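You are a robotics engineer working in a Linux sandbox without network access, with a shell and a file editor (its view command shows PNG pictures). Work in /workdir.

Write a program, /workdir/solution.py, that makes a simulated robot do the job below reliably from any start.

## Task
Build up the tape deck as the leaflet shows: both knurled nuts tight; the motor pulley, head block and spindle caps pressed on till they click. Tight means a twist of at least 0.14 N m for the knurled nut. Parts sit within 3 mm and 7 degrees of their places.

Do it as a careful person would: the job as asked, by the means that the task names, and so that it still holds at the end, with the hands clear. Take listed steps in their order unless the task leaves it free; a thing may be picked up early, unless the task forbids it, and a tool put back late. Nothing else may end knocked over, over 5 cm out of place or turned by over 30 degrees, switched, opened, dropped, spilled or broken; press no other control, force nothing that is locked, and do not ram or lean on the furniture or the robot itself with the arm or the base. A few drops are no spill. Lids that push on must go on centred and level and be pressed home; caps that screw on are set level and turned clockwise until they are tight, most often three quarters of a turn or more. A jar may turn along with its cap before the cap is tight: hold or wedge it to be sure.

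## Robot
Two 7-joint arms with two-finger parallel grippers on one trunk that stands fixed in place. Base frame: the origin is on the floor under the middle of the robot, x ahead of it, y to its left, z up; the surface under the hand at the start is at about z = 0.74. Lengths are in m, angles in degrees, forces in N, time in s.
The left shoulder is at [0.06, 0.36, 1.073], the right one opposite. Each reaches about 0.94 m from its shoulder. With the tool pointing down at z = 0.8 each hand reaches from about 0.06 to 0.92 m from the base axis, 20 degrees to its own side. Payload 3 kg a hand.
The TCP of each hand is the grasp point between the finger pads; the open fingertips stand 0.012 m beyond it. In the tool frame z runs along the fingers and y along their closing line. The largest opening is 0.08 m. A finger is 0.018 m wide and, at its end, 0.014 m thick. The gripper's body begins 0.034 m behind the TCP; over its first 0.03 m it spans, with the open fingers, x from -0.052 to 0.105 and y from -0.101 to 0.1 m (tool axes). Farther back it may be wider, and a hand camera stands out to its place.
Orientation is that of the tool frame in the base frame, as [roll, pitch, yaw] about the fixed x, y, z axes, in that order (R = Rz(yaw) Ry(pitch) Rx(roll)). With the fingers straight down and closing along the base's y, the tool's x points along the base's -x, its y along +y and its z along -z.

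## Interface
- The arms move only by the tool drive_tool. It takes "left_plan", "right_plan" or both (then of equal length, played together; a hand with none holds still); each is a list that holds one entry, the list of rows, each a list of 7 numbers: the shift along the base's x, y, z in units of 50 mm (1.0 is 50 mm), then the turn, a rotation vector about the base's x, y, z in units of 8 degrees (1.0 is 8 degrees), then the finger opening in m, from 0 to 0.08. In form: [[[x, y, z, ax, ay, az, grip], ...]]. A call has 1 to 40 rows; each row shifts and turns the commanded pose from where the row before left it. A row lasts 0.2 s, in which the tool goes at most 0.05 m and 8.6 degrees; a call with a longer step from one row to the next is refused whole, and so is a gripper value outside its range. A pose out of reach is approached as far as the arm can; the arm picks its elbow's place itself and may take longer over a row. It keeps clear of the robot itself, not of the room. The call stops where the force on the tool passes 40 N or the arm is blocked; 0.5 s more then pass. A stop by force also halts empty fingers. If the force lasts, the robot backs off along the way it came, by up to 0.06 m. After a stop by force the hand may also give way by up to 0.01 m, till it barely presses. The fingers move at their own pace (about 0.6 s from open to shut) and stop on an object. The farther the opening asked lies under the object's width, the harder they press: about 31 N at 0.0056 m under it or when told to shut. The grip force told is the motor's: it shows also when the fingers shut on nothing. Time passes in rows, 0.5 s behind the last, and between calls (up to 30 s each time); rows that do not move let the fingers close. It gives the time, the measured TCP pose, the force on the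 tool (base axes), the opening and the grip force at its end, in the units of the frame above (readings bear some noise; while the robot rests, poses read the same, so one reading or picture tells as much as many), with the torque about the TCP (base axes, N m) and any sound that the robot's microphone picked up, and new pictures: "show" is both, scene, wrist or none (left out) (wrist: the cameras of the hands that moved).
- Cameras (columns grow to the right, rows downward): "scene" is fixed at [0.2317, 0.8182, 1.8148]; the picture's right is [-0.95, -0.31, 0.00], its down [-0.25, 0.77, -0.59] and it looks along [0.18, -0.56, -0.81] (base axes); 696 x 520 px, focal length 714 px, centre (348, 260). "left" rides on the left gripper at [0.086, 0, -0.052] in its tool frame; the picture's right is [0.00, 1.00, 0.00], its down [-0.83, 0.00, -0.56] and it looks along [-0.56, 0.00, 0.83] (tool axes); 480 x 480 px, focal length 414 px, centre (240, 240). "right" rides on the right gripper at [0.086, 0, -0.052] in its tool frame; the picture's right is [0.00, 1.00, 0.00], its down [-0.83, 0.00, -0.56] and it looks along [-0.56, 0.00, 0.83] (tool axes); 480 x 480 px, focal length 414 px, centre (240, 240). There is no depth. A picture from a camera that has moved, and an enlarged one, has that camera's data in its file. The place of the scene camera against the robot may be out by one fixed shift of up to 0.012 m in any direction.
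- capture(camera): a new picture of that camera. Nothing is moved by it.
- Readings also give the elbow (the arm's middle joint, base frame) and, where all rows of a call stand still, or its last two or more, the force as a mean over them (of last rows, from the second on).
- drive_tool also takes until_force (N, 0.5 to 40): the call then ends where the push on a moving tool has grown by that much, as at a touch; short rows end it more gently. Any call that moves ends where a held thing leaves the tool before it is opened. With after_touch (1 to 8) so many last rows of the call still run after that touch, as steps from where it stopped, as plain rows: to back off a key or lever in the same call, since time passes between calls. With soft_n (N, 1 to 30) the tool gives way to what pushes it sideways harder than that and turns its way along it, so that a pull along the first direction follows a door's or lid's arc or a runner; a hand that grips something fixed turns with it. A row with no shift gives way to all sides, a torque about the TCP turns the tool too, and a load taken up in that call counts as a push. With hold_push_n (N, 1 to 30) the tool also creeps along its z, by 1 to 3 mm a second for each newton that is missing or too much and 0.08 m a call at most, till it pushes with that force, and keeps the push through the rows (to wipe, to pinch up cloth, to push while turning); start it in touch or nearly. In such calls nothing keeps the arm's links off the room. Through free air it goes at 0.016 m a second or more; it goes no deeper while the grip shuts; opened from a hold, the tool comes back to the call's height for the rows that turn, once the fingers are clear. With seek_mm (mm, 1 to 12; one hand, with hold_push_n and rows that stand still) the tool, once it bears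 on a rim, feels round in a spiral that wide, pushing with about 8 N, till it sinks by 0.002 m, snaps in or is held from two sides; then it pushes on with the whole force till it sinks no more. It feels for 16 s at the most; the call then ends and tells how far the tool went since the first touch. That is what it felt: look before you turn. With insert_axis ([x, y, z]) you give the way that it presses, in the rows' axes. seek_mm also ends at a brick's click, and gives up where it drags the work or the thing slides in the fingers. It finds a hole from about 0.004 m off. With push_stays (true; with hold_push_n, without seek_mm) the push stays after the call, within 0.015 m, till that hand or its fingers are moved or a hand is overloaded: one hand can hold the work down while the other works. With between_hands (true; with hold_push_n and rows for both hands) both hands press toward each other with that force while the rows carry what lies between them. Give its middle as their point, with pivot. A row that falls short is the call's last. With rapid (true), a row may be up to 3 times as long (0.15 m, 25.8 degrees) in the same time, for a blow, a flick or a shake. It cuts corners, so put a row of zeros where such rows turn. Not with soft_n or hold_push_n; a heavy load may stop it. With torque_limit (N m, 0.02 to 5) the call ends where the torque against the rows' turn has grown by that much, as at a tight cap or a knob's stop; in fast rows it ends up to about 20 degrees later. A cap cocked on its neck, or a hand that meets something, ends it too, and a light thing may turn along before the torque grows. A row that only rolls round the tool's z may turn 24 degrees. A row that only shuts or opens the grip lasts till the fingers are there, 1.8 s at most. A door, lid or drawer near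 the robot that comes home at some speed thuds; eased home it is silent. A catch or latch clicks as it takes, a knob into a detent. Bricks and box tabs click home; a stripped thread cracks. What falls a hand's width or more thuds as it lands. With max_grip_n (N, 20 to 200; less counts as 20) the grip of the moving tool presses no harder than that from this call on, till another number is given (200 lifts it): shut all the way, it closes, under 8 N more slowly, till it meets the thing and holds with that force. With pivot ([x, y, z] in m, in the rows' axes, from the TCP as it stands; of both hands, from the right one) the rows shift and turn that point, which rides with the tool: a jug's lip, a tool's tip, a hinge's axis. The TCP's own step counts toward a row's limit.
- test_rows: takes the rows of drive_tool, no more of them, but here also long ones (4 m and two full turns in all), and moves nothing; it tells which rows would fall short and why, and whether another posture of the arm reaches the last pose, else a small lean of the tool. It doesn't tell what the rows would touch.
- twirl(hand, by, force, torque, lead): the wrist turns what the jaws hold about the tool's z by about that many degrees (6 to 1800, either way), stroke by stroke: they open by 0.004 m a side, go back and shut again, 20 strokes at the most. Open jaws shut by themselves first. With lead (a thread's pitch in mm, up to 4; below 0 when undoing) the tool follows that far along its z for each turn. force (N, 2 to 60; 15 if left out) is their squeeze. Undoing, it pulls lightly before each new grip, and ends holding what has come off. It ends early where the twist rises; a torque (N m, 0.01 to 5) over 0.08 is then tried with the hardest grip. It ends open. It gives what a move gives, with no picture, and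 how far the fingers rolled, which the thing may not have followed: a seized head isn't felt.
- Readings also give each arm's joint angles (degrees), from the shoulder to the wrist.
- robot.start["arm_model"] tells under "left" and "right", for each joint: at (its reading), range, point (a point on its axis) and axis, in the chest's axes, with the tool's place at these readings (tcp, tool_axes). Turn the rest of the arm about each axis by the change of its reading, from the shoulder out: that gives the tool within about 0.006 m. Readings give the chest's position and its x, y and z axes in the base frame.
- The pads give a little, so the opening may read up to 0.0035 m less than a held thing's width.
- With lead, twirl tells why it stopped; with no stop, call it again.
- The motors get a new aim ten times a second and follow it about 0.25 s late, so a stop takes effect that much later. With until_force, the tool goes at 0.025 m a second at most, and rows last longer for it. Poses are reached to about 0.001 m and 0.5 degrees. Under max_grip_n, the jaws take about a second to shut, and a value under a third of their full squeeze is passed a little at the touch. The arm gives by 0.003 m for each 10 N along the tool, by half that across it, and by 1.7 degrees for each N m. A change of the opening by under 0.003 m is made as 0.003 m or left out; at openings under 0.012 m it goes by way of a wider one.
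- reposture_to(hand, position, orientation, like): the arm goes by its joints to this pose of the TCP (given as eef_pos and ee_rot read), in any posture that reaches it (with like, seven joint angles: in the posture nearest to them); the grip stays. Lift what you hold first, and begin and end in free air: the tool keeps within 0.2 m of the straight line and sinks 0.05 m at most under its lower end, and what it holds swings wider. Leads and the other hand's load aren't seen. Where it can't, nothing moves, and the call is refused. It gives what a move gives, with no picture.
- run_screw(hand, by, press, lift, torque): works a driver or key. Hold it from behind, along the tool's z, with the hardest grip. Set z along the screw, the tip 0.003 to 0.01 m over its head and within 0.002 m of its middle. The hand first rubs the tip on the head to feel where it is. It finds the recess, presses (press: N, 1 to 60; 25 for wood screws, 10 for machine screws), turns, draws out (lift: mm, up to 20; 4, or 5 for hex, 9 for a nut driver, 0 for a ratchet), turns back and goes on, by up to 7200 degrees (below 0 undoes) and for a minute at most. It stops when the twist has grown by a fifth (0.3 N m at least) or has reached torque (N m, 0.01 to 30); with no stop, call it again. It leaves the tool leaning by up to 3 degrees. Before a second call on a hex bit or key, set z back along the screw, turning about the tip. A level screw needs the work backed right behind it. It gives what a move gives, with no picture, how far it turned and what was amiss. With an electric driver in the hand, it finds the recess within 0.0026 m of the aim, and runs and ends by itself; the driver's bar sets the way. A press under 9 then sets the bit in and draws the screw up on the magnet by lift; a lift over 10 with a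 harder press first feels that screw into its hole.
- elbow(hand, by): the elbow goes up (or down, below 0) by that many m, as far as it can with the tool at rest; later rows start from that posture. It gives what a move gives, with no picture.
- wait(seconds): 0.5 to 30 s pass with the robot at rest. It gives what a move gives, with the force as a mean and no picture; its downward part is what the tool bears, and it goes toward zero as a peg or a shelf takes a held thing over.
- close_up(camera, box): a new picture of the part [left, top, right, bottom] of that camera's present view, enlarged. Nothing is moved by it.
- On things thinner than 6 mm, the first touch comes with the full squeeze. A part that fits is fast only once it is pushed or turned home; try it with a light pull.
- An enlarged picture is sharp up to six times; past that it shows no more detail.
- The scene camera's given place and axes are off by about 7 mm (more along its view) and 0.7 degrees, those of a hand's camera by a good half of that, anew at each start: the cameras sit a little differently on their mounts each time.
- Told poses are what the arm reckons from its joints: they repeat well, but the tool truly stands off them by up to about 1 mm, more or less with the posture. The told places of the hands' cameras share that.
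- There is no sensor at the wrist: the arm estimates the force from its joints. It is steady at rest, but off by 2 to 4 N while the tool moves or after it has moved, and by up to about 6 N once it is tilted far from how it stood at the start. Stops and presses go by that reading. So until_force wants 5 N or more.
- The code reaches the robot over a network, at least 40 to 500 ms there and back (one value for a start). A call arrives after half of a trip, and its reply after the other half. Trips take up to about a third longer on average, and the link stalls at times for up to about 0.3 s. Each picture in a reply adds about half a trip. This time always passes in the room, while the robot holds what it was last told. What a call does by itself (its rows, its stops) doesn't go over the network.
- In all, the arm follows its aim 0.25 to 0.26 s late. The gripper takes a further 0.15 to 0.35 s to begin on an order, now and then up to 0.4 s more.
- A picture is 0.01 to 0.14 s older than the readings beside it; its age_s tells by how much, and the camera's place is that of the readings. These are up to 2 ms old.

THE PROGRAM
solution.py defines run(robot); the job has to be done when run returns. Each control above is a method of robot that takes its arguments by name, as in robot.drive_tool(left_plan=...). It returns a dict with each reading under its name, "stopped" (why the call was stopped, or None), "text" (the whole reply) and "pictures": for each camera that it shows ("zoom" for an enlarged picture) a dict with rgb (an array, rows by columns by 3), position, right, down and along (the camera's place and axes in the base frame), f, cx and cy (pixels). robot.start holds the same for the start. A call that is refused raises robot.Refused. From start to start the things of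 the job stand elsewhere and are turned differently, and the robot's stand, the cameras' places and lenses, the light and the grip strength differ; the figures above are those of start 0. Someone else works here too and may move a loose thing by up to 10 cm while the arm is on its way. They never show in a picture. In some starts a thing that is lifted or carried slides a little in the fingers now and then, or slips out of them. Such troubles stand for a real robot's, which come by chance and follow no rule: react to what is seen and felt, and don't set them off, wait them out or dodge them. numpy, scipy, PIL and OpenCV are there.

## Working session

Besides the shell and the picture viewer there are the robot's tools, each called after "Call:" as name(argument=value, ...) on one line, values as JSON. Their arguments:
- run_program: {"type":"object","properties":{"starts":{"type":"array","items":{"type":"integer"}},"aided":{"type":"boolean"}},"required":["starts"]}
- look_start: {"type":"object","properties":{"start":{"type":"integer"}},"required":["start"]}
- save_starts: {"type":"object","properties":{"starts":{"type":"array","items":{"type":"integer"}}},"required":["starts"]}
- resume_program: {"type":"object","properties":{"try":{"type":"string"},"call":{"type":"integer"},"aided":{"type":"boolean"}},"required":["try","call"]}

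Start 0 reads:
time: 0.0
left_eef_pos: [0.4884, 0.2168, 1.0912]
left_ee_rot: [-180.0, 0.0, -180.0]
left_ft_force: [0.0, 0.0, 0.0]
left_ft_torque: [0.0, 0.0, 0.0]
left_grip_width: 0.08
left_grasp_force: 0.0
left_joint angles: [10.0, -17.6, 7.9, 134.4, 2.7, 63.0, 16.3]
left_elbow: [0.0408, 0.3519, 1.399]
right_eef_pos: [0.6072, -0.1785, 1.0637]
right_ee_rot: [-180.0, 0.0, 180.0]
right_ft_force: [0.0, 0.0, 0.0]
right_ft_torque: [0.0, 0.0, 0.0]
right_grip_width: 0.08
right_grasp_force: 0.1
right_joint angles: [13.2, 5.3, 5.3, 113.0, -0.5, 61.7, 18.7]
right_elbow: [0.166, -0.3271, 1.3802]
chest position: [-0.0001, 0.0, 1.0729]
chest axes: [[1.0, 0.0, 0.0], [0.0, 1.0, 0.0], [0.0, 0.0, 1.0]]
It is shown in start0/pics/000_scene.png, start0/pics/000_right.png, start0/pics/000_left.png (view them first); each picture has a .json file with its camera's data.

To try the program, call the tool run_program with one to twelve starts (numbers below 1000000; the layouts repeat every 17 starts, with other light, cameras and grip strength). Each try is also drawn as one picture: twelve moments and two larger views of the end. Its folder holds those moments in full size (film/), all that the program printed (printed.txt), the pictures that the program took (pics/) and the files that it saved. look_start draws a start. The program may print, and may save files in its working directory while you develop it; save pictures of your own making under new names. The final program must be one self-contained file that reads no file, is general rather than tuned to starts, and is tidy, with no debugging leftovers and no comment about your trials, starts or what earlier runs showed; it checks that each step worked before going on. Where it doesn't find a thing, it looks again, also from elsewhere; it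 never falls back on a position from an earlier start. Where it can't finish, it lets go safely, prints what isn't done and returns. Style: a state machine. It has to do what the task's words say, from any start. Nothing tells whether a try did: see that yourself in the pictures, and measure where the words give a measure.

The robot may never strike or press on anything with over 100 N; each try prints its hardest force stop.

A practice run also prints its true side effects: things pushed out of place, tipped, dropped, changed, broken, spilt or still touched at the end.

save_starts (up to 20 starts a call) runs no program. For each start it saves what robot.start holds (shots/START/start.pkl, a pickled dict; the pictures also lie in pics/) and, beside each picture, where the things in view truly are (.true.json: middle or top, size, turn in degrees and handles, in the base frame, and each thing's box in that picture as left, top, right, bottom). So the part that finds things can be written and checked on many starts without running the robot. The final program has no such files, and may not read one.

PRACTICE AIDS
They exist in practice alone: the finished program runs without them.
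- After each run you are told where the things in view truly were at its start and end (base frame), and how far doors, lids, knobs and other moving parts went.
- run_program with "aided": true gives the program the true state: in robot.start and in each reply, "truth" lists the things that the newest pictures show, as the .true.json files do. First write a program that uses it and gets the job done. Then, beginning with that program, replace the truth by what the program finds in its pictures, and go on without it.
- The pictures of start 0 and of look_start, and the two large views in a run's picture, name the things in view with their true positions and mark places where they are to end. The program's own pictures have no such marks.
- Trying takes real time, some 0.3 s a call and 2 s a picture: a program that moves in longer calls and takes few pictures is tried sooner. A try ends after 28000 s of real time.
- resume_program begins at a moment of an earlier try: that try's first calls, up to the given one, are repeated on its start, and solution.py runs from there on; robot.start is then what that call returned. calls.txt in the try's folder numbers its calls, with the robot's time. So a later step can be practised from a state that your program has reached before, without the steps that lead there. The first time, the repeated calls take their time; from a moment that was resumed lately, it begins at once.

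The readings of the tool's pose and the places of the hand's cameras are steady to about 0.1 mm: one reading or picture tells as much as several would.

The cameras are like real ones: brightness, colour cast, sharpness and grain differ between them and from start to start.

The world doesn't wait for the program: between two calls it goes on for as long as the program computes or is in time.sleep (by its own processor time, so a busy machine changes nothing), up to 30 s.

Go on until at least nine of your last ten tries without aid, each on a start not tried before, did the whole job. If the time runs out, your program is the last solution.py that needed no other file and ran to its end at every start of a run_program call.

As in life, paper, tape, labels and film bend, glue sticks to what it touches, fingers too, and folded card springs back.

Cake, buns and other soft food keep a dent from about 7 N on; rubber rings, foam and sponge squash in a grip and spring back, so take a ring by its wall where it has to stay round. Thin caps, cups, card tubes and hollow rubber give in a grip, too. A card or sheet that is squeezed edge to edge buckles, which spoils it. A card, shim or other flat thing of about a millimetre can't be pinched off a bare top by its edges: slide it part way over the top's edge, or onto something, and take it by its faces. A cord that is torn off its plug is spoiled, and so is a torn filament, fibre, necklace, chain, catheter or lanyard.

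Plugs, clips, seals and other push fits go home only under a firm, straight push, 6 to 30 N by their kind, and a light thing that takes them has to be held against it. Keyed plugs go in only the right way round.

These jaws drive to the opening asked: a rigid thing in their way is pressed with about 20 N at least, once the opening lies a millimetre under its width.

```bash
cd /workdir; ls -laR . | head -50; nproc; free -g; python3 -c "import cv2, scipy, numpy; print(cv2.__version__, scipy.__version__, numpy.__version__)"; cat start0/pics/*.json
```

```text
.:
total 16
drwxr-xr-x  4 agent agent 4096 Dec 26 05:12 .
drwxr-xr-x 22 root  root  4096 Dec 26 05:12 ..
drwxr-xr-x  2 agent agent 4096 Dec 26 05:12 pics
drwxr-xr-x  3 agent agent 4096 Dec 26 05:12 start0

./pics:
total 8
drwxr-xr-x 2 agent agent 4096 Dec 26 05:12 .
drwxr-xr-x 4 agent agent 4096 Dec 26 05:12 ..

./start0:
total 12
drwxr-xr-x 3 agent agent 4096 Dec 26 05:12 .
drwxr-xr-x 4 agent agent 4096 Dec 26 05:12 ..
drwxr-xr-x 2 agent agent 4096 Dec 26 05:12 pics

./start0/pics:
total 1200
drwxr-xr-x 2 agent agent   4096 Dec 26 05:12 .
drwxr-xr-x 3 agent agent   4096 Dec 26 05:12 ..
-rw-r--r-- 1 agent agent    197 Jan  1  1970 000_left.json
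-rw-r--r-- 1 agent agent 344338 Jan  1  1970 000_left.png
-rw-r--r-- 1 agent agent    198 Jan  1  1970 000_right.json
-rw-r--r-- 1 agent agent 290590 Jan  1  1970 000_right.png
-rw-r--r-- 1 agent agent    195 Jan  1  1970 000_scene.json
-rw-r--r-- 1 agent agent 569175 Jan  1  1970 000_scene.png
2
               total        used        free      shared  buff/cache   available
Mem:               3           0           3           0           0           3
Swap:              0           0           0
4.12.0 1.16.1 2.3.5
{"position": [0.4026, 0.2175, 1.1435], "right": [0.0011, 1.0, -0.0008], "down": [0.8269, -0.0004, 0.5623], "along": [0.5623, -0.0013, -0.8269], "f": 414.3, "cx": 240.0, "cy": 240.0, "age_s": 0.041}{"position": [0.5216, -0.1795, 1.1165], "right": [0.0003, 1.0, -0.0003], "down": [0.8267, -0.0001, 0.5627], "along": [0.5627, -0.0004, -0.8267], "f": 414.3, "cx": 240.0, "cy": 240.0, "age_s": 0.033}{"position": [0.2317, 0.8182, 1.8148], "right": [-0.9507, -0.31, 0.0], "down": [-0.251, 0.7699, -0.5868], "along": [0.1819, -0.5578, -0.8098], "f": 714.3, "cx": 348.0, "cy": 260.0, "age_s": 0.02}
```

View /workdir/start0/pics/000_scene.png

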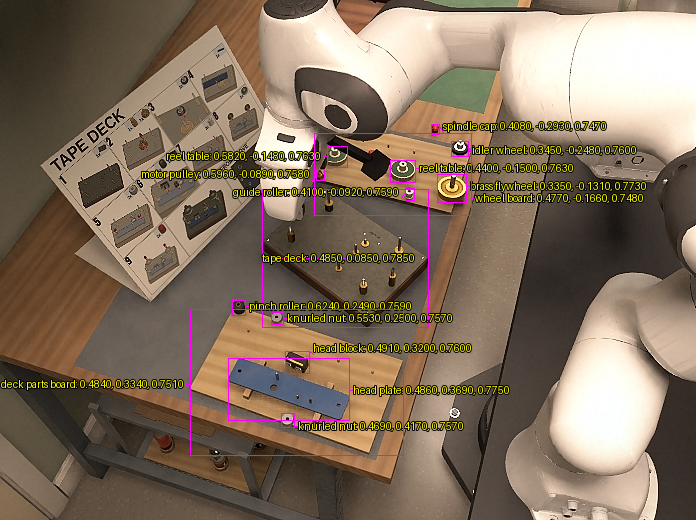

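View /workdir/start0/pics/000_right.png

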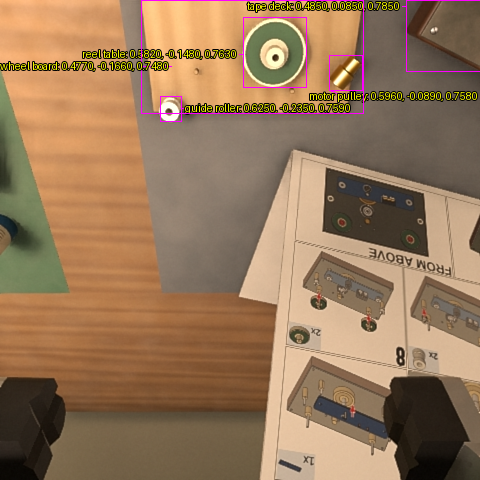

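View /workdir/start0/pics/000_left.png

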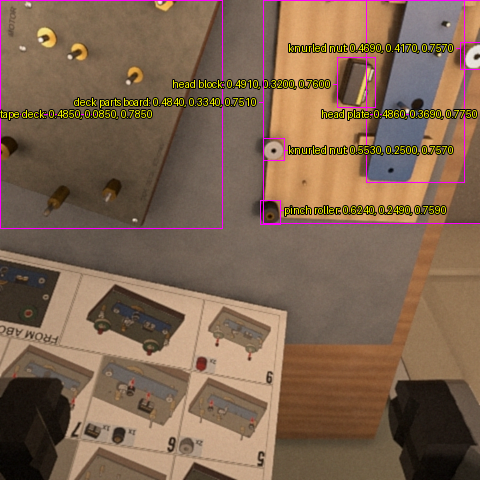

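Call:
save_starts(starts=[0,1,2,3,4,5,6,7,8,9,10,11,12,13,14,15,16])

```text
shots/0: start.pkl, pics/000_scene.true.json, pics/000_right.true.json, pics/000_left.true.json
shots/1: start.pkl, pics/000_scene.true.json, pics/000_right.true.json, pics/000_left.true.json
shots/2: start.pkl, pics/000_scene.true.json, pics/000_right.true.json, pics/000_left.true.json
shots/3: start.pkl, pics/000_scene.true.json, pics/000_right.true.json, pics/000_left.true.json
shots/4: start.pkl, pics/000_scene.true.json, pics/000_right.true.json, pics/000_left.true.json
shots/5: start.pkl, pics/000_scene.true.json, pics/000_right.true.json, pics/000_left.true.json
shots/6: start.pkl, pics/000_scene.true.json, pics/000_right.true.json, pics/000_left.true.json
shots/7: start.pkl, pics/000_scene.true.json, pics/000_right.true.json, pics/000_left.true.json
shots/8: start.pkl, pics/000_scene.true.json, pics/000_right.true.json, pics/000_left.true.json
shots/9: start.pkl, pics/000_scene.true.json, pics/000_right.true.json, pics/000_left.true.json
shots/10: start.pkl, pics/000_scene.true.json, pics/000_right.true.json, pics/000_left.true.json
shots/11: start.pkl, pics/000_scene.true.json, pics/000_right.true.json, pics/000_left.true.json
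shots/12: start.pkl, pics/000_scene.true.json, pics/000_right.true.json, pics/000_left.true.json
shots/13: start.pkl, pics/000_scene.true.json, pics/000_right.true.json, pics/000_left.true.json
shots/14: start.pkl, pics/000_scene.true.json, pics/000_right.true.json, pics/000_left.true.json
shots/15: start.pkl, pics/000_scene.true.json, pics/000_right.true.json, pics/000_left.true.json
shots/16: start.pkl, pics/000_scene.true.json, pics/000_right.true.json, pics/000_left.true.json
```

```bash
cd /workdir; ls -R shots/0; cat shots/0/pics/000_scene.true.json; echo; python3 -c "
import pickle
d=pickle.load(open('shots/0/start.pkl','rb'))
for k,v in d.items():
    if k=='pictures':
        for c,p in v.items(): print(c,{a:(b.shape if a=='rgb' else b) for a,b in p.items()})
    else: print(k,':',v)
"
```

```text
shots/0:
pics
start.pkl

shots/0/pics:
000_left.json
000_left.png
000_left.true.json
000_right.json
000_right.png
000_right.true.json
000_scene.json
000_scene.png
000_scene.true.json
{"time_s": 0.0, "things": [{"name": "tape deck", "centre": [0.485, 0.085, 0.785], "size": [0.256, 0.172, 0.09], "yaw": 157.0, "tilt": 0, "foot_top_z": [0.74, 0.83], "box": [262, 189, 428, 327]}, {"name": "brass flywheel", "centre": [0.335, -0.131, 0.773], "size": [0.055, 0.055, 0.046], "yaw": -35.0, "tilt": 0, "foot_top_z": [0.75, 0.796], "box": [437, 174, 466, 202]}, {"name": "idler wheel", "centre": [0.345, -0.248, 0.76], "size": [0.034, 0.034, 0.02], "yaw": 84.0, "tilt": 0, "foot_top_z": [0.75, 0.77], "box": [451, 141, 468, 156]}, {"name": "reel table", "centre": [0.44, -0.15, 0.763], "size": [0.049, 0.049, 0.026], "yaw": -164.0, "tilt": 0, "foot_top_z": [0.75, 0.776], "box": [390, 160, 415, 182]}, {"name": "guide roller", "centre": [0.625, -0.235, 0.759], "size": [0.015, 0.015, 0.018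], "yaw": 6.0, "tilt": 0, "foot_top_z": [0.75, 0.768]}, {"name": "reel table", "centre": [0.582, -0.148, 0.763], "size": [0.049, 0.049, 0.026], "yaw": -113.0, "tilt": 0, "foot_top_z": [0.75, 0.776], "box": [327, 146, 347, 167]}, {"name": "guide roller", "centre": [0.41, -0.092, 0.759], "size": [0.015, 0.015, 0.018], "yaw": -70.0, "tilt": 0, "foot_top_z": [0.75, 0.768], "box": [405, 188, 414, 200]}, {"name": "head plate", "centre": [0.486, 0.369, 0.775], "size": [0.196, 0.044, 0.026], "yaw": -2.0, "tilt": 0, "foot_top_z": [0.762, 0.788], "box": [228, 358, 349, 420]}, {"name": "pinch roller", "centre": [0.624, 0.249, 0.759], "size": [0.02, 0.02, 0.018], "yaw": -43.0, "tilt": 0, "foot_top_z": [0.75, 0.768], "box": [232, 300, 245, 315]}, {"name": "motor pulley", "centre": [0.596, -0.089, 0.758], "size": [0.016, 0.016, 0.024], "yaw": -36.0, "tilt": 87, "foot_top_z": [0.749, 0.766], "box": [316, 169, 324, 180]}, {"name": "spindle cap", "centre": [0.408, -0.293, 0.747], "size": [0.015, 0.015, 0.016], "yaw": 2.0, "tilt": 89, "foot_top_z": [0.739, 0.756], "box": [431, 124, 439, 134]}, {"name": "head block", "centre": [0.491, 0.32, 0.76], "size": [0.036, 0.022, 0.021], "yaw": 171.0, "tilt": 0, "foot_top_z": [0.75, 0.771], "box": [285, 351, 309, 373]}, {"name": "knurled nut", "centre": [0.553, 0.25, 0.757], "size": [0.018, 0.018, 0.014], "yaw": 72.0, "tilt": 0, "foot_top_z": [0.75, 0.764], "box": [271, 312, 283, 324]}, {"name": "knurled nut", "centre": [0.469, 0.417, 0.757], "size": [0.018, 0.018, 0.014], "yaw": 3.0, "tilt": 0, "foot_top_z": [0.75, 0.764], "box": [281, 413, 294, 427]}, {"name": "wheel board", "centre": [0.477, -0.166, 0.748], "size": [0.17, 0.31, 0.017], "yaw": -91.0, "tilt": 0, "foot_top_z": [0.74, 0.757], "box": [314, 133, 471, 215]}, {"name": "deck parts board",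 "centre": [0.484, 0.334, 0.751], "size": [0.17, 0.31, 0.022], "yaw": -92.0, "tilt": 0, "foot_top_z": [0.74, 0.762], "box": [190, 309, 403, 455]}]}
stopped : None
text : time: 0.0
left_eef_pos: [0.4884, 0.2168, 1.0912]
left_ee_rot: [-180.0, 0.0, -180.0]
left_ft_force: [0.0, 0.0, 0.0]
left_ft_torque: [0.0, 0.0, 0.0]
left_grip_width: 0.08
left_grasp_force: 0.0
left_joint angles: [10.0, -17.6, 7.9, 134.4, 2.7, 63.0, 16.3]
left_elbow: [0.0408, 0.3519, 1.399]
right_eef_pos: [0.6072, -0.1785, 1.0637]
right_ee_rot: [-180.0, 0.0, 180.0]
right_ft_force: [0.0, 0.0, 0.0]
right_ft_torque: [0.0, 0.0, 0.0]
right_grip_width: 0.08
right_grasp_force: 0.1
right_joint angles: [13.2, 5.3, 5.3, 113.0, -0.5, 61.7, 18.7]
right_elbow: [0.166, -0.3271, 1.3802]
chest position: [-0.0001, 0.0, 1.0729]
chest axes: [[1.0, 0.0, 0.0], [0.0, 1.0, 0.0], [0.0, 0.0, 1.0]]
time : 0.0
left_eef_pos : [0.4884, 0.2168, 1.0912]
left_ee_rot : [-180.0, 0.0, -180.0]
left_ft_force : [0.0, 0.0, 0.0]
left_ft_torque : [0.0, 0.0, 0.0]
left_grip_width : 0.08
left_grasp_force : 0.0
left_joint angles : [10.0, -17.6, 7.9, 134.4, 2.7, 63.0, 16.3]
left_elbow : [0.0408, 0.3519, 1.399]
right_eef_pos : [0.6072, -0.1785, 1.0637]
right_ee_rot : [-180.0, 0.0, 180.0]
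right_ft_force : [0.0, 0.0, 0.0]
right_ft_torque : [0.0, 0.0, 0.0]
right_grip_width : 0.08
right_grasp_force : 0.1
right_joint angles : [13.2, 5.3, 5.3, 113.0, -0.5, 61.7, 18.7]
right_elbow : [0.166, -0.3271, 1.3802]
chest position : [-0.0001, 0.0, 1.0729]
chest axes : [[1.0, 0.0, 0.0], [0.0, 1.0, 0.0], [0.0, 0.0, 1.0]]
scene {'position': array([0.2317, 0.8182, 1.8148]), 'right': array([-0.9507, -0.31  ,  0.    ]), 'down': array([-0.251 ,  0.7699, -0.5868]), 'along': array([ 0.1819, -0.5578, -0.8098]), 'f': 714.3, 'cx': 348.0, 'cy': 260.0, 'age_s': 0.02, 'rgb': (520, 696, 3)}
right {'position': array([ 0.5216, -0.1795,  1.1165]), 'right': array([ 3.e-04,  1.e+00, -3.e-04]), 'down': array([ 8.267e-01, -1.000e-04,  5.627e-01]), 'along': array([ 5.627e-01, -4.000e-04, -8.267e-01]), 'f': 414.3, 'cx': 240.0, 'cy': 240.0, 'age_s': 0.033, 'rgb': (480, 480, 3)}
left {'position': array([0.4026, 0.2175, 1.1435]), 'right': array([ 1.1e-03,  1.0e+00, -8.0e-04]), 'down': array([ 8.269e-01, -4.000e-04,  5.623e-01]), 'along': array([ 0.5623, -0.0013, -0.8269]), 'f': 414.3, 'cx': 240.0, 'cy': 240.0, 'age_s': 0.041, 'rgb': (480, 480, 3)}
arm_model : {'left': {'at': [10.02, -17.59, 7.89, 134.44, 2.66, 63.02, 16.33], 'range': [[-164.0, 164.0], [-99.0, 99.0], [-164.0, 164.0], [6.0, 174.0], [-164.0, 164.0], [-33.0, 179.0], [-209.0, 119.0]], 'point': [[0.06, 0.36, 0.0], [0.06, 0.36, 0.0], [-0.034, 0.3766, 0.3012], [0.0407, 0.3519, 0.3259], [0.4039, 0.2414, 0.2251], [0.4039, 0.2414, 0.2251], [0.4883, 0.2167, 0.1181]], 'axis': [[0.0, 0.0, -1.0], [0.1741, 0.9847, 0.0], [0.2975, -0.0526, -0.9533], [0.3013, 0.9526, 0.0415], [-0.8551, 0.2507, 0.4538], [0.2814, 0.9596, 0.0001], [0.0001, -0.0001, 1.0]], 'slides': [False, False, False, False, False, False, False], 'tcp': [0.4883, 0.2167, 0.0181], 'tool_axes':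 [[-1.0, 0.0002, 0.0001], [0.0002, 1.0, 0.0001], [-0.0001, 0.0001, -1.0]]}, 'right': {'at': [13.19, 5.33, 5.27, 113.01, -0.52, 61.68, 18.66], 'range': [[-164.0, 164.0], [-99.0, 99.0], [-164.0, 164.0], [6.0, 174.0], [-164.0, 164.0], [-33.0, 179.0], [-209.0, 119.0]], 'point': [[0.06, -0.36, 0.0], [0.06, -0.36, 0.0], [0.0886, -0.3533, 0.3146], [0.1665, -0.3273, 0.307], [0.524, -0.2071, 0.1975], [0.524, -0.2071, 0.1975], [0.6073, -0.1788, 0.0905]], 'axis': [[0.0, 0.0, 1.0], [-0.2283, 0.9736, 0.0], [0.0904, 0.0212, 0.9957], [-0.3163, 0.9486, 0.0085], [0.8339, 0.2823, -0.4743], [-0.3205, 0.9473, 0.0005], [0.0, 0.0005, -1.0]], 'slides': [False, False, False, False, False, False, False], 'tcp': [0.6073, -0.1787, -0.0095], 'tool_axes': [[-1.0, -0.0006, 0.0], [-0.0006, 1.0, 0.0005], [0.0, 0.0005, -1.0]]}}
```

```bash
cd /workdir; cat > truths.py <<'E'
import json,sys
for s in range(17):
    seen={}
    for c in ('scene','left','right'):
        for t in json.load(open(f'shots/{s}/pics/000_{c}.true.json'))['things']:
            seen[(t['name'],tuple(t['centre']))]=t
    print('== start',s)
    for k in sorted(seen):
        t=seen[k]; print('  %-18s'%t['name'],t['centre'],t['size'],'yaw',t['yaw'],'tilt',t['tilt'],t['foot_top_z'],{a:b for a,b in t.items() if a not in ('name','centre','size','yaw','tilt','foot_top_z','box')})
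E
python3 truths.py | head -170
```

```text
== start 0
  brass flywheel     [0.335, -0.131, 0.773] [0.055, 0.055, 0.046] yaw -35.0 tilt 0 [0.75, 0.796] {}
  deck parts board   [0.484, 0.334, 0.751] [0.17, 0.31, 0.022] yaw -92.0 tilt 0 [0.74, 0.762] {}
  guide roller       [0.41, -0.092, 0.759] [0.015, 0.015, 0.018] yaw -70.0 tilt 0 [0.75, 0.768] {}
  guide roller       [0.625, -0.235, 0.759] [0.015, 0.015, 0.018] yaw 6.0 tilt 0 [0.75, 0.768] {}
  head block         [0.491, 0.32, 0.76] [0.036, 0.022, 0.021] yaw 171.0 tilt 0 [0.75, 0.771] {}
  head plate         [0.486, 0.369, 0.775] [0.196, 0.044, 0.026] yaw -2.0 tilt 0 [0.762, 0.788] {}
  idler wheel        [0.345, -0.248, 0.76] [0.034, 0.034, 0.02] yaw 84.0 tilt 0 [0.75, 0.77] {}
  knurled nut        [0.469, 0.417, 0.757] [0.018, 0.018, 0.014] yaw 3.0 tilt 0 [0.75, 0.764] {}
  knurled nut        [0.553, 0.25, 0.757] [0.018, 0.018, 0.014] yaw 72.0 tilt 0 [0.75, 0.764] {}
  motor pulley       [0.596, -0.089, 0.758] [0.016, 0.016, 0.024] yaw -36.0 tilt 87 [0.749, 0.766] {}
  pinch roller       [0.624, 0.249, 0.759] [0.02, 0.02, 0.018] yaw -43.0 tilt 0 [0.75, 0.768] {}
  reel table         [0.44, -0.15, 0.763] [0.049, 0.049, 0.026] yaw -164.0 tilt 0 [0.75, 0.776] {}
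  reel table         [0.582, -0.148, 0.763] [0.049, 0.049, 0.026] yaw -113.0 tilt 0 [0.75, 0.776] {}
  spindle cap        [0.408, -0.293, 0.747] [0.015, 0.015, 0.016] yaw 2.0 tilt 89 [0.739, 0.756] {}
  tape deck          [0.485, 0.085, 0.785] [0.256, 0.172, 0.09] yaw 157.0 tilt 0 [0.74, 0.83] {}
  wheel board        [0.477, -0.166, 0.748] [0.17, 0.31, 0.017] yaw -91.0 tilt 0 [0.74, 0.757] {}
== start 1
  brass flywheel     [0.351, -0.039, 0.773] [0.055, 0.055, 0.046] yaw 63.0 tilt 0 [0.75, 0.796] {}
  deck parts board   [0.49, 0.38, 0.751] [0.17, 0.31, 0.022] yaw -90.0 tilt 0 [0.74, 0.762] {}
  guide roller       [0.63, -0.151, 0.759] [0.015, 0.015, 0.018] yaw 71.0 tilt 0 [0.75, 0.768] {}
  guide roller       [0.653, -0.204, 0.747] [0.015, 0.015, 0.018] yaw -171.0 tilt 90 [0.74, 0.755] {}
  head block         [0.643, 0.287, 0.758] [0.036, 0.022, 0.021] yaw -96.0 tilt 26 [0.74, 0.775] {}
  head plate         [0.49, 0.415, 0.775] [0.196, 0.044, 0.026] yaw 0.0 tilt 0 [0.762, 0.788] {}
  idler wheel        [0.373, -0.133, 0.76] [0.034, 0.034, 0.02] yaw -140.0 tilt 0 [0.75, 0.77] {}
  knurled nut        [0.322, 0.387, 0.749] [0.018, 0.018, 0.014] yaw -94.0 tilt 90 [0.737, 0.762] {}
  knurled nut        [0.37, 0.321, 0.757] [0.018, 0.018, 0.014] yaw 75.0 tilt 0 [0.75, 0.764] {}
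  motor pulley       [0.457, -0.117, 0.758] [0.016, 0.016, 0.024] yaw 96.0 tilt 87 [0.749, 0.766] {}
  pinch roller       [0.626, 0.347, 0.759] [0.02, 0.02, 0.018] yaw 70.0 tilt 0 [0.75, 0.768] {}
  reel table         [0.475, -0.061, 0.763] [0.049, 0.049, 0.026] yaw -89.0 tilt 0 [0.75, 0.776] {}
  reel table         [0.611, -0.034, 0.763] [0.049, 0.049, 0.026] yaw -172.0 tilt 0 [0.75, 0.776] {}
  spindle cap        [0.491, -0.134, 0.758] [0.015, 0.015, 0.016] yaw -94.0 tilt 0 [0.75, 0.766] {}
  spindle cap        [0.538, -0.137, 0.758] [0.015, 0.015, 0.016] yaw -117.0 tilt 0 [0.75, 0.766] {}
  tape deck          [0.48, 0.136, 0.785] [0.256, 0.172, 0.09] yaw 176.0 tilt 0 [0.74, 0.83] {}
== start 2
  brass flywheel     [0.489, -0.057, 0.773] [0.055, 0.055, 0.046] yaw -29.0 tilt 0 [0.75, 0.796] {}
  guide roller       [0.617, -0.183, 0.759] [0.015, 0.015, 0.018] yaw -157.0 tilt 0 [0.75, 0.768] {}
  guide roller       [0.727, -0.201, 0.759] [0.015, 0.015, 0.018] yaw -4.0 tilt 0 [0.75, 0.768] {}
  head block         [0.693, 0.302, 0.76] [0.036, 0.022, 0.021] yaw 78.0 tilt 0 [0.75, 0.771] {}
  head plate         [0.64, 0.415, 0.775] [0.196, 0.044, 0.026] yaw 0.0 tilt 0 [0.762, 0.788] {}
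  idler wheel        [0.519, -0.129, 0.76] [0.034, 0.034, 0.02] yaw 98.0 tilt 0 [0.75, 0.77] {}
  knurled nut        [0.456, 0.309, 0.747] [0.018, 0.018, 0.014] yaw -152.0 tilt 180 [0.74, 0.754] {}
  knurled nut        [0.828, 0.424, 0.747] [0.018, 0.018, 0.014] yaw -146.0 tilt 180 [0.74, 0.754] {}
  motor pulley       [0.75, -0.054, 0.758] [0.016, 0.016, 0.024] yaw 14.0 tilt 87 [0.749, 0.766] {}
  pinch roller       [0.516, 0.357, 0.759] [0.02, 0.02, 0.018] yaw -48.0 tilt 0 [0.75, 0.768] {}
  reel table         [0.62, -0.078, 0.763] [0.049, 0.049, 0.026] yaw -90.0 tilt 0 [0.75, 0.776] {}
  reel table         [0.714, -0.114, 0.763] [0.049, 0.049, 0.026] yaw 4.0 tilt 0 [0.75, 0.776] {}
  spindle cap        [0.544, -0.203, 0.758] [0.015, 0.015, 0.016] yaw 39.0 tilt 0 [0.75, 0.766] {}
  spindle cap        [0.653, -0.193, 0.758] [0.015, 0.015, 0.016] yaw -135.0 tilt 0 [0.75, 0.766] {}
  tape deck          [0.563, 0.129, 0.785] [0.256, 0.172, 0.09] yaw 94.0 tilt 0 [0.74, 0.83] {}
  wheel board        [0.64, -0.12, 0.748] [0.17, 0.31, 0.017] yaw -90.0 tilt 0 [0.74, 0.757] {}
== start 3
  brass flywheel     [0.51, -0.247, 0.773] [0.055, 0.055, 0.046] yaw 39.0 tilt 0 [0.75, 0.796] {}
  deck parts board   [0.63, 0.226, 0.751] [0.17, 0.31, 0.022] yaw -94.0 tilt 0 [0.74, 0.762] {}
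  guide roller       [0.705, -0.17, 0.747] [0.015, 0.015, 0.018] yaw 89.0 tilt 90 [0.74, 0.755] {}
  guide roller       [0.765, -0.29, 0.759] [0.015, 0.015, 0.018] yaw -83.0 tilt 0 [0.75, 0.768] {}
  head block         [0.521, 0.125, 0.751] [0.036, 0.022, 0.021] yaw -155.0 tilt 90 [0.74, 0.762] {}
  head plate         [0.632, 0.261, 0.775] [0.196, 0.044, 0.026] yaw -4.0 tilt 0 [0.762, 0.788] {}
  idler wheel        [0.539, -0.317, 0.76] [0.034, 0.034, 0.02] yaw -92.0 tilt 0 [0.75, 0.77] {}
  knurled nut        [0.488, 0.26, 0.757] [0.018, 0.018, 0.014] yaw 58.0 tilt 0 [0.75, 0.764] {}
  knurled nut        [0.666, 0.155, 0.757] [0.018, 0.018, 0.014] yaw -44.0 tilt 0 [0.75, 0.764] {}
  motor pulley       [0.699, -0.292, 0.758] [0.016, 0.016, 0.024] yaw 163.0 tilt 87 [0.749, 0.766] {}
  pinch roller       [0.727, 0.205, 0.759] [0.02, 0.02, 0.018] yaw -151.0 tilt 0 [0.75, 0.768] {}
  reel table         [0.6, -0.198, 0.763] [0.049, 0.049, 0.026] yaw -92.0 tilt 0 [0.75, 0.776] {}
  reel table         [0.717, -0.236, 0.763] [0.049, 0.049, 0.026] yaw -92.0 tilt 0 [0.75, 0.776] {}
  spindle cap        [0.62, -0.335, 0.758] [0.015, 0.015, 0.016] yaw -137.0 tilt 0 [0.75, 0.766] {}
  spindle cap        [0.72, -0.426, 0.747] [0.015, 0.015, 0.016] yaw 119.0 tilt 90 [0.737, 0.758] {}
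  tape deck          [0.632, -0.015, 0.785] [0.256, 0.172, 0.09] yaw -24.0 tilt 0 [0.74, 0.83] {}
== start 4
  brass flywheel     [0.376, -0.096, 0.771] [0.055, 0.055, 0.046] yaw -128.0 tilt 20 [0.736, 0.806] {}
  guide roller       [0.558, -0.266, 0.747] [0.015, 0.015, 0.018] yaw 14.0 tilt 90 [0.74, 0.755] {}
  guide roller       [0.571, -0.196, 0.759] [0.015, 0.015, 0.018] yaw 47.0 tilt 0 [0.75, 0.768] {}
  head block         [0.384, 0.333, 0.76] [0.036, 0.022, 0.021] yaw -21.0 tilt 0 [0.75, 0.771] {}
  head plate         [0.525, 0.375, 0.775] [0.196, 0.044, 0.026] yaw -1.0 tilt 0 [0.762, 0.788] {}
  idler wheel        [0.393, -0.212, 0.76] [0.034, 0.034, 0.02] yaw -117.0 tilt 0 [0.75, 0.77] {}
  knurled nut        [0.596, 0.296, 0.757] [0.018, 0.018, 0.014] yaw 13.0 tilt 0 [0.75, 0.764] {}
  knurled nut        [0.666, 0.221, 0.747] [0.018, 0.018, 0.014] yaw 28.0 tilt 180 [0.74, 0.754] {}
  motor pulley       [0.493, -0.206, 0.758] [0.016, 0.016, 0.024] yaw 162.0 tilt 87 [0.749, 0.766] {}
  pinch roller       [0.661, 0.335, 0.759] [0.02, 0.02, 0.018] yaw -79.0 tilt 0 [0.75, 0.768] {}
  reel table         [0.509, -0.15, 0.763] [0.049, 0.049, 0.026] yaw -170.0 tilt 0 [0.75, 0.776] {}
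  reel table         [0.605, -0.128, 0.763] [0.049, 0.049, 0.026] yaw -90.0 tilt 0 [0.75, 0.776] {}
  spindle cap        [0.638, -0.18, 0.758] [0.015, 0.015, 0.016] yaw 122.0 tilt 0 [0.75, 0.766] {}
  spindle cap        [0.661, -0.285, 0.749] [0.015, 0.015, 0.016] yaw -179.0 tilt 139 [0.736, 0.761] {}
  tape deck          [0.515, 0.087, 0.785] [0.256, 0.172, 0.09] yaw 25.0 tilt 0 [0.74, 0.83] {}
  wheel board        [0.54, -0.17, 0.748] [0.17, 0.31, 0.017] yaw -90.0 tilt 0 [0.74, 0.757] {}
== start 5
  brass flywheel     [0.438, -0.115, 0.773] [0.055, 0.055, 0.046] yaw 4.0 tilt 0 [0.75, 0.796] {}
  guide roller       [0.548, -0.198, 0.759] [0.015, 0.015, 0.018] yaw -76.0 tilt 0 [0.75, 0.768] {}
  guide roller       [0.728, -0.103, 0.759] [0.015, 0.015, 0.018] yaw 3.0 tilt 0 [0.75, 0.768] {}
  head block         [0.708, 0.371, 0.76] [0.036, 0.022, 0.021] yaw 177.0 tilt 0 [0.75, 0.771] {}
  head plate         [0.565, 0.381, 0.775] [0.196, 0.044, 0.026] yaw 0.0 tilt 0 [0.762, 0.788] {}
  idler wheel        [0.441, -0.176, 0.76] [0.034, 0.034, 0.02] yaw -95.0 tilt 0 [0.75, 0.77] {}
  knurled nut        [0.495, 0.264, 0.757] [0.018, 0.018, 0.014] yaw 119.0 tilt 0 [0.75, 0.764] {}
  knurled nut        [0.691, 0.291, 0.757] [0.018, 0.018, 0.014] yaw -67.0 tilt 0 [0.75, 0.764] {}
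  motor pulley       [0.685, -0.181, 0.758] [0.016, 0.016, 0.024] yaw 76.0 tilt 87 [0.749, 0.766] {}
  pinch roller       [0.579, 0.328, 0.759] [0.02, 0.02, 0.018] yaw 155.0 tilt 0 [0.75, 0.768] {}
  reel table         [0.526, -0.129, 0.763] [0.049, 0.049, 0.026] yaw -108.0 tilt 0 [0.75, 0.776] {}
  reel table         [0.564, -0.251, 0.763] [0.049, 0.049, 0.026] yaw -85.0 tilt 0 [0.75, 0.776] {}
  spindle cap        [0.579, -0.197, 0.758] [0.015, 0.015, 0.016] yaw 77.0 tilt 0 [0.75, 0.766] {}
  spindle cap        [0.616, -0.181, 0.758] [0.015, 0.015, 0.016] yaw 131.0 tilt 0 [0.75, 0.766] {}
  tape deck          [0.575, 0.081, 0.785] [0.256, 0.172, 0.09] yaw 153.0 tilt 0 [0.74, 0.83] {}
  wheel board        [0.59, -0.17, 0.748] [0.17, 0.31, 0.017] yaw -90.0 tilt 0 [0.74, 0.757] {}
== start 6
  brass flywheel     [0.41, -0.148, 0.773] [0.055, 0.055, 0.046] yaw -179.0 tilt 0 [0.75, 0.796] {}
  guide roller       [0.473, -0.203, 0.759] [0.015, 0.015, 0.018] yaw -172.0 tilt 0 [0.75, 0.768] {}
  guide roller       [0.628, -0.197, 0.759] [0.015, 0.015, 0.018] yaw 35.0 tilt 0 [0.75, 0.768] {}
  head block         [0.616, 0.262, 0.76] [0.036, 0.022, 0.021] yaw -64.0 tilt 0 [0.75, 0.771] {}
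  head plate         [0.476, 0.327, 0.775] [0.196, 0.044, 0.026] yaw 0.0 tilt 0 [0.762, 0.788] {}
  idler wheel        [0.474, -0.262, 0.76] [0.034, 0.034, 0.02] yaw 22.0 tilt 0 [0.75, 0.77] {}
  knurled nut        [0.433, 0.222, 0.757] [0.018, 0.018, 0.014] yaw -155.0 tilt 0 [0.75, 0.764] {}
  knurled nut        [0.486, 0.223, 0.757] [0.018, 0.018, 0.014] yaw 21.0 tilt 0 [0.75, 0.764] {}
  motor pulley       [0.508, -0.314, 0.748] [0.016, 0.016, 0.024] yaw -91.0 tilt 88 [0.736, 0.76] {}
  pinch roller       [0.564, 0.23, 0.759] [0.02, 0.02, 0.018] yaw -122.0 tilt 0 [0.75, 0.768] {}
  putty tin          [0.57, -0.475, 0.757] [0.04, 0.04, 0.034] yaw -100.0 tilt 0 [0.74, 0.774] {}
  reel table         [0.384, -0.299, 0.763] [0.049, 0.049, 0.026] yaw 111.0 tilt 0 [0.75, 0.776] {}
  reel table         [0.564, -0.152, 0.763] [0.049, 0.049, 0.026] yaw -117.0 tilt 0 [0.75, 0.776] {}
  spindle cap        [0.608, -0.294, 0.758] [0.015, 0.015, 0.016] yaw 12.0 tilt 0 [0.75, 0.766] {}
  spindle cap        [0.626, -0.145, 0.758] [0.015, 0.015, 0.016] yaw 98.0 tilt 0 [0.75, 0.766] {}
  tape deck          [0.511, 0.041, 0.785] [0.256, 0.172, 0.09] yaw -97.0 tilt 0 [0.74, 0.83] {}
== start 7
  brass flywheel     [0.422, -0.075, 0.771] [0.055, 0.055, 0.046] yaw -89.0 tilt 20 [0.74, 0.802] {}
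  guide roller       [0.604, -0.235, 0.759] [0.015, 0.015, 0.018] yaw -139.0 tilt 0 [0.75, 0.768] {}
  guide roller       [0.656, -0.09, 0.759] [0.015, 0.015, 0.018] yaw 33.0 tilt 0 [0.75, 0.768] {}
  head block         [0.386, 0.358, 0.76] [0.036, 0.022, 0.021] yaw 135.0 tilt 0 [0.75, 0.771] {}
  head plate         [0.54, 0.365, 0.775] [0.196, 0.044, 0.026] yaw 0.0 tilt 0 [0.762, 0.788] {}
  idler wheel        [0.388, -0.244, 0.76] [0.034, 0.034, 0.02] yaw -67.0 tilt 0 [0.75, 0.77] {}
  knurled nut        [0.625, 0.273, 0.757] [0.018, 0.018, 0.014] yaw -117.0 tilt 0 [0.75, 0.764] {}
  knurled nut        [0.663, 0.246, 0.757] [0.018, 0.018, 0.014] yaw -123.0 tilt 0 [0.75, 0.764] {}
  motor pulley       [0.559, -0.141, 0.758] [0.016, 0.016, 0.024] yaw -113.0 tilt 87 [0.749, 0.766] {}
  pinch roller       [0.65, 0.313, 0.759] [0.02, 0.02, 0.018] yaw 170.0 tilt 0 [0.75, 0.768] {}
  reel table         [0.491, -0.123, 0.763] [0.049, 0.049, 0.026] yaw -180.0 tilt 0 [0.75, 0.776] {}
  reel table         [0.605, -0.128, 0.763] [0.049, 0.049, 0.026] yaw -90.0 tilt 0 [0.75, 0.776] {}
  spindle cap        [0.632, -0.179, 0.758] [0.015, 0.015, 0.016] yaw 154.0 tilt 0 [0.75, 0.766] {}
  spindle cap        [0.681, -0.208, 0.758] [0.015, 0.015, 0.016] yaw 124.0 tilt 0 [0.75, 0.766] {}
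  tape deck          [0.557, 0.088, 0.785] [0.256, 0.172, 0.09] yaw -92.0 tilt 0 [0.74, 0.83] {}
  wheel board        [0.54, -0.17, 0.748] [0.17, 0.31, 0.017] yaw -90.0 tilt 0 [0.74, 0.757] {}
== start 8
  brass flywheel     [0.646, -0.119, 0.773] [0.055, 0.055, 0.046] yaw 42.0 tilt 0 [0.75, 0.796] {}
  deck parts board   [0.585, 0.371, 0.751] [0.17, 0.31, 0.022] yaw -96.0 tilt 0 [0.74, 0.762] {}
  guide roller       [0.726, -0.041, 0.759] [0.015, 0.015, 0.018] yaw -31.0 tilt 0 [0.75, 0.768] {}
  guide roller       [0.739, -0.167, 0.759] [0.015, 0.015, 0.018] yaw -159.0 tilt 0 [0.75, 0.768] {}
  head block         [0.561, 0.352, 0.76] [0.036, 0.022, 0.021] yaw -24.0 tilt 0 [0.75, 0.771] {}
  head plate         [0.589, 0.406, 0.775] [0.196, 0.044, 0.026] yaw -6.0 tilt 0 [0.762, 0.788] {}
  idler wheel        [0.429, -0.193, 0.758] [0.034, 0.034, 0.02] yaw 51.0 tilt 35 [0.736, 0.78] {}
  knurled nut        [0.445, 0.348, 0.757] [0.018, 0.018, 0.014] yaw -153.0 tilt 0 [0.75, 0.764] {}
  knurled nut        [0.466, 0.432, 0.757] [0.018, 0.018, 0.014] yaw -126.0 tilt 0 [0.75, 0.764] {}
  motor pulley       [0.492, -0.213, 0.752] [0.016, 0.016, 0.024] yaw -94.0 tilt 133 [0.737, 0.768] {}
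  pinch roller       [0.546, 0.298, 0.759] [0.02, 0.02, 0.018] yaw -163.0 tilt 0 [0.75, 0.768] {}
  reel table         [0.563, -0.056, 0.763] [0.049, 0.049, 0.026] yaw 83.0 tilt 0 [0.75, 0.776] {}
  reel table         [0.623, -0.202, 0.763] [0.049, 0.049, 0.026] yaw -67.0 tilt 0 [0.75, 0.776] {}
  spindle cap        [0.445, -0.132, 0.758] [0.015, 0.015, 0.016] yaw 136.0 tilt 0 [0.75, 0.766] {}
  spindle cap        [0.571, -0.127, 0.758] [0.015, 0.015, 0.016] yaw -169.0 tilt 0 [0.75, 0.766] {}
  tape deck          [0.592, 0.103, 0.785] [0.256, 0.172, 0.09] yaw -172.0 tilt 0 [0.74, 0.83] {}
== start 9
  brass flywheel     [0.437, -0.046, 0.773] [0.055, 0.055, 0.046] yaw -143.0 tilt 0 [0.75, 0.796] {}
  deck parts board   [0.59, 0.43, 0.751] [0.17, 0.31, 0.022] yaw -90.0 tilt 0 [0.74, 0.762] {}
  guide roller       [0.605, -0.082, 0.759] [0.015, 0.015, 0.018] yaw -137.0 tilt 0 [0.75, 0.768] {}
  guide roller       [0.732, -0.081, 0.759] [0.015, 0.015, 0.018] yaw -63.0 tilt 0 [0.75, 0.768] {}
  head block         [0.52, 0.323, 0.751] [0.036, 0.022, 0.021] yaw 3.0 tilt 90 [0.74, 0.762] {}
  head plate         [0.59, 0.465, 0.775] [0.196, 0.044, 0.026] yaw 0.0 tilt 0 [0.762, 0.788] {}
  idler wheel        [0.45, -0.146, 0.76] [0.034, 0.034, 0.02] yaw -68.0 tilt 0 [0.75, 0.77] {}
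  knurled nut        [0.439, 0.381, 0.757] [0.018, 0.018, 0.014] yaw -87.0 tilt 0 [0.75, 0.764] {}
  knurled nut        [0.525, 0.416, 0.757] [0.018, 0.018, 0.014] yaw 126.0 tilt 0 [0.75, 0.764] {}
  motor pulley       [0.511, -0.06, 0.758] [0.016, 0.016, 0.024] yaw 139.0 tilt 87 [0.749, 0.766] {}
  pinch roller       [0.65, 0.534, 0.75] [0.02, 0.02, 0.018] yaw 4.0 tilt 90 [0.737, 0.764] {}
  reel table         [0.572, -0.153, 0.763] [0.049, 0.049, 0.026] yaw -175.0 tilt 0 [0.75, 0.776] {}
  reel table         [0.685, 0.006, 0.763] [0.049, 0.049, 0.026] yaw -115.0 tilt 0 [0.75, 0.776] {}
  spindle cap        [0.508, -0.124, 0.758] [0.015, 0.015, 0.016] yaw 32.0 tilt 0 [0.75, 0.766] {}
  spindle cap        [0.793, -0.145, 0.747] [0.015, 0.015, 0.016] yaw -71.0 tilt 89 [0.739, 0.756] {}
  tape deck          [0.61, 0.18, 0.785] [0.256, 0.172, 0.09] yaw -90.0 tilt 0 [0.74, 0.83] {}Traceback (most recent call last):
  File "/workdir/truths.py", line 9, in <module>
    t=seen[k]; print('  %-18s'%t['name'],t['centre'],t['size'],'yaw',t['yaw'],'tilt',t['tilt'],t['foot_top_z'],{a:b for a,b in t.items() if a not in ('name','centre','size','yaw','tilt','foot_top_z','box')})
               ~~~~~^^^^^^^^^^^^^^^^^^^^^^^^^^^^^^^^^^^^^^^^^^^^^^^^^^^^^^^^^^^^^^^^^^^^^^^^^^^^^^^^^^^^^^^^^^^^^^^^^^^^^^^^^^^^^^^^^^^^^^^^^^^^^^^^^^^^^^^^^^^^^^^^^^^^^^^^^^^^^^^^^^^^^^^^^^^^^^^^^^^^^^^^^^^
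BrokenPipeError: [Errno 32] Broken pipe
```

```bash
cd /workdir; mkdir -p v; python3 -c "
from PIL import Image
for k,(a,b) in enumerate([(0,6),(6,12),(12,17)]):
    W=Image.new('RGB',(696*3,520*2))
    for i,s in enumerate(range(a,b)):
        W.paste(Image.open(f'shots/{s}/pics/000_scene.png'),(696*(i%3),520*(i//3)))
    W.save(f'v/scenes{k}.png')
"
```

```text
(no output)
```

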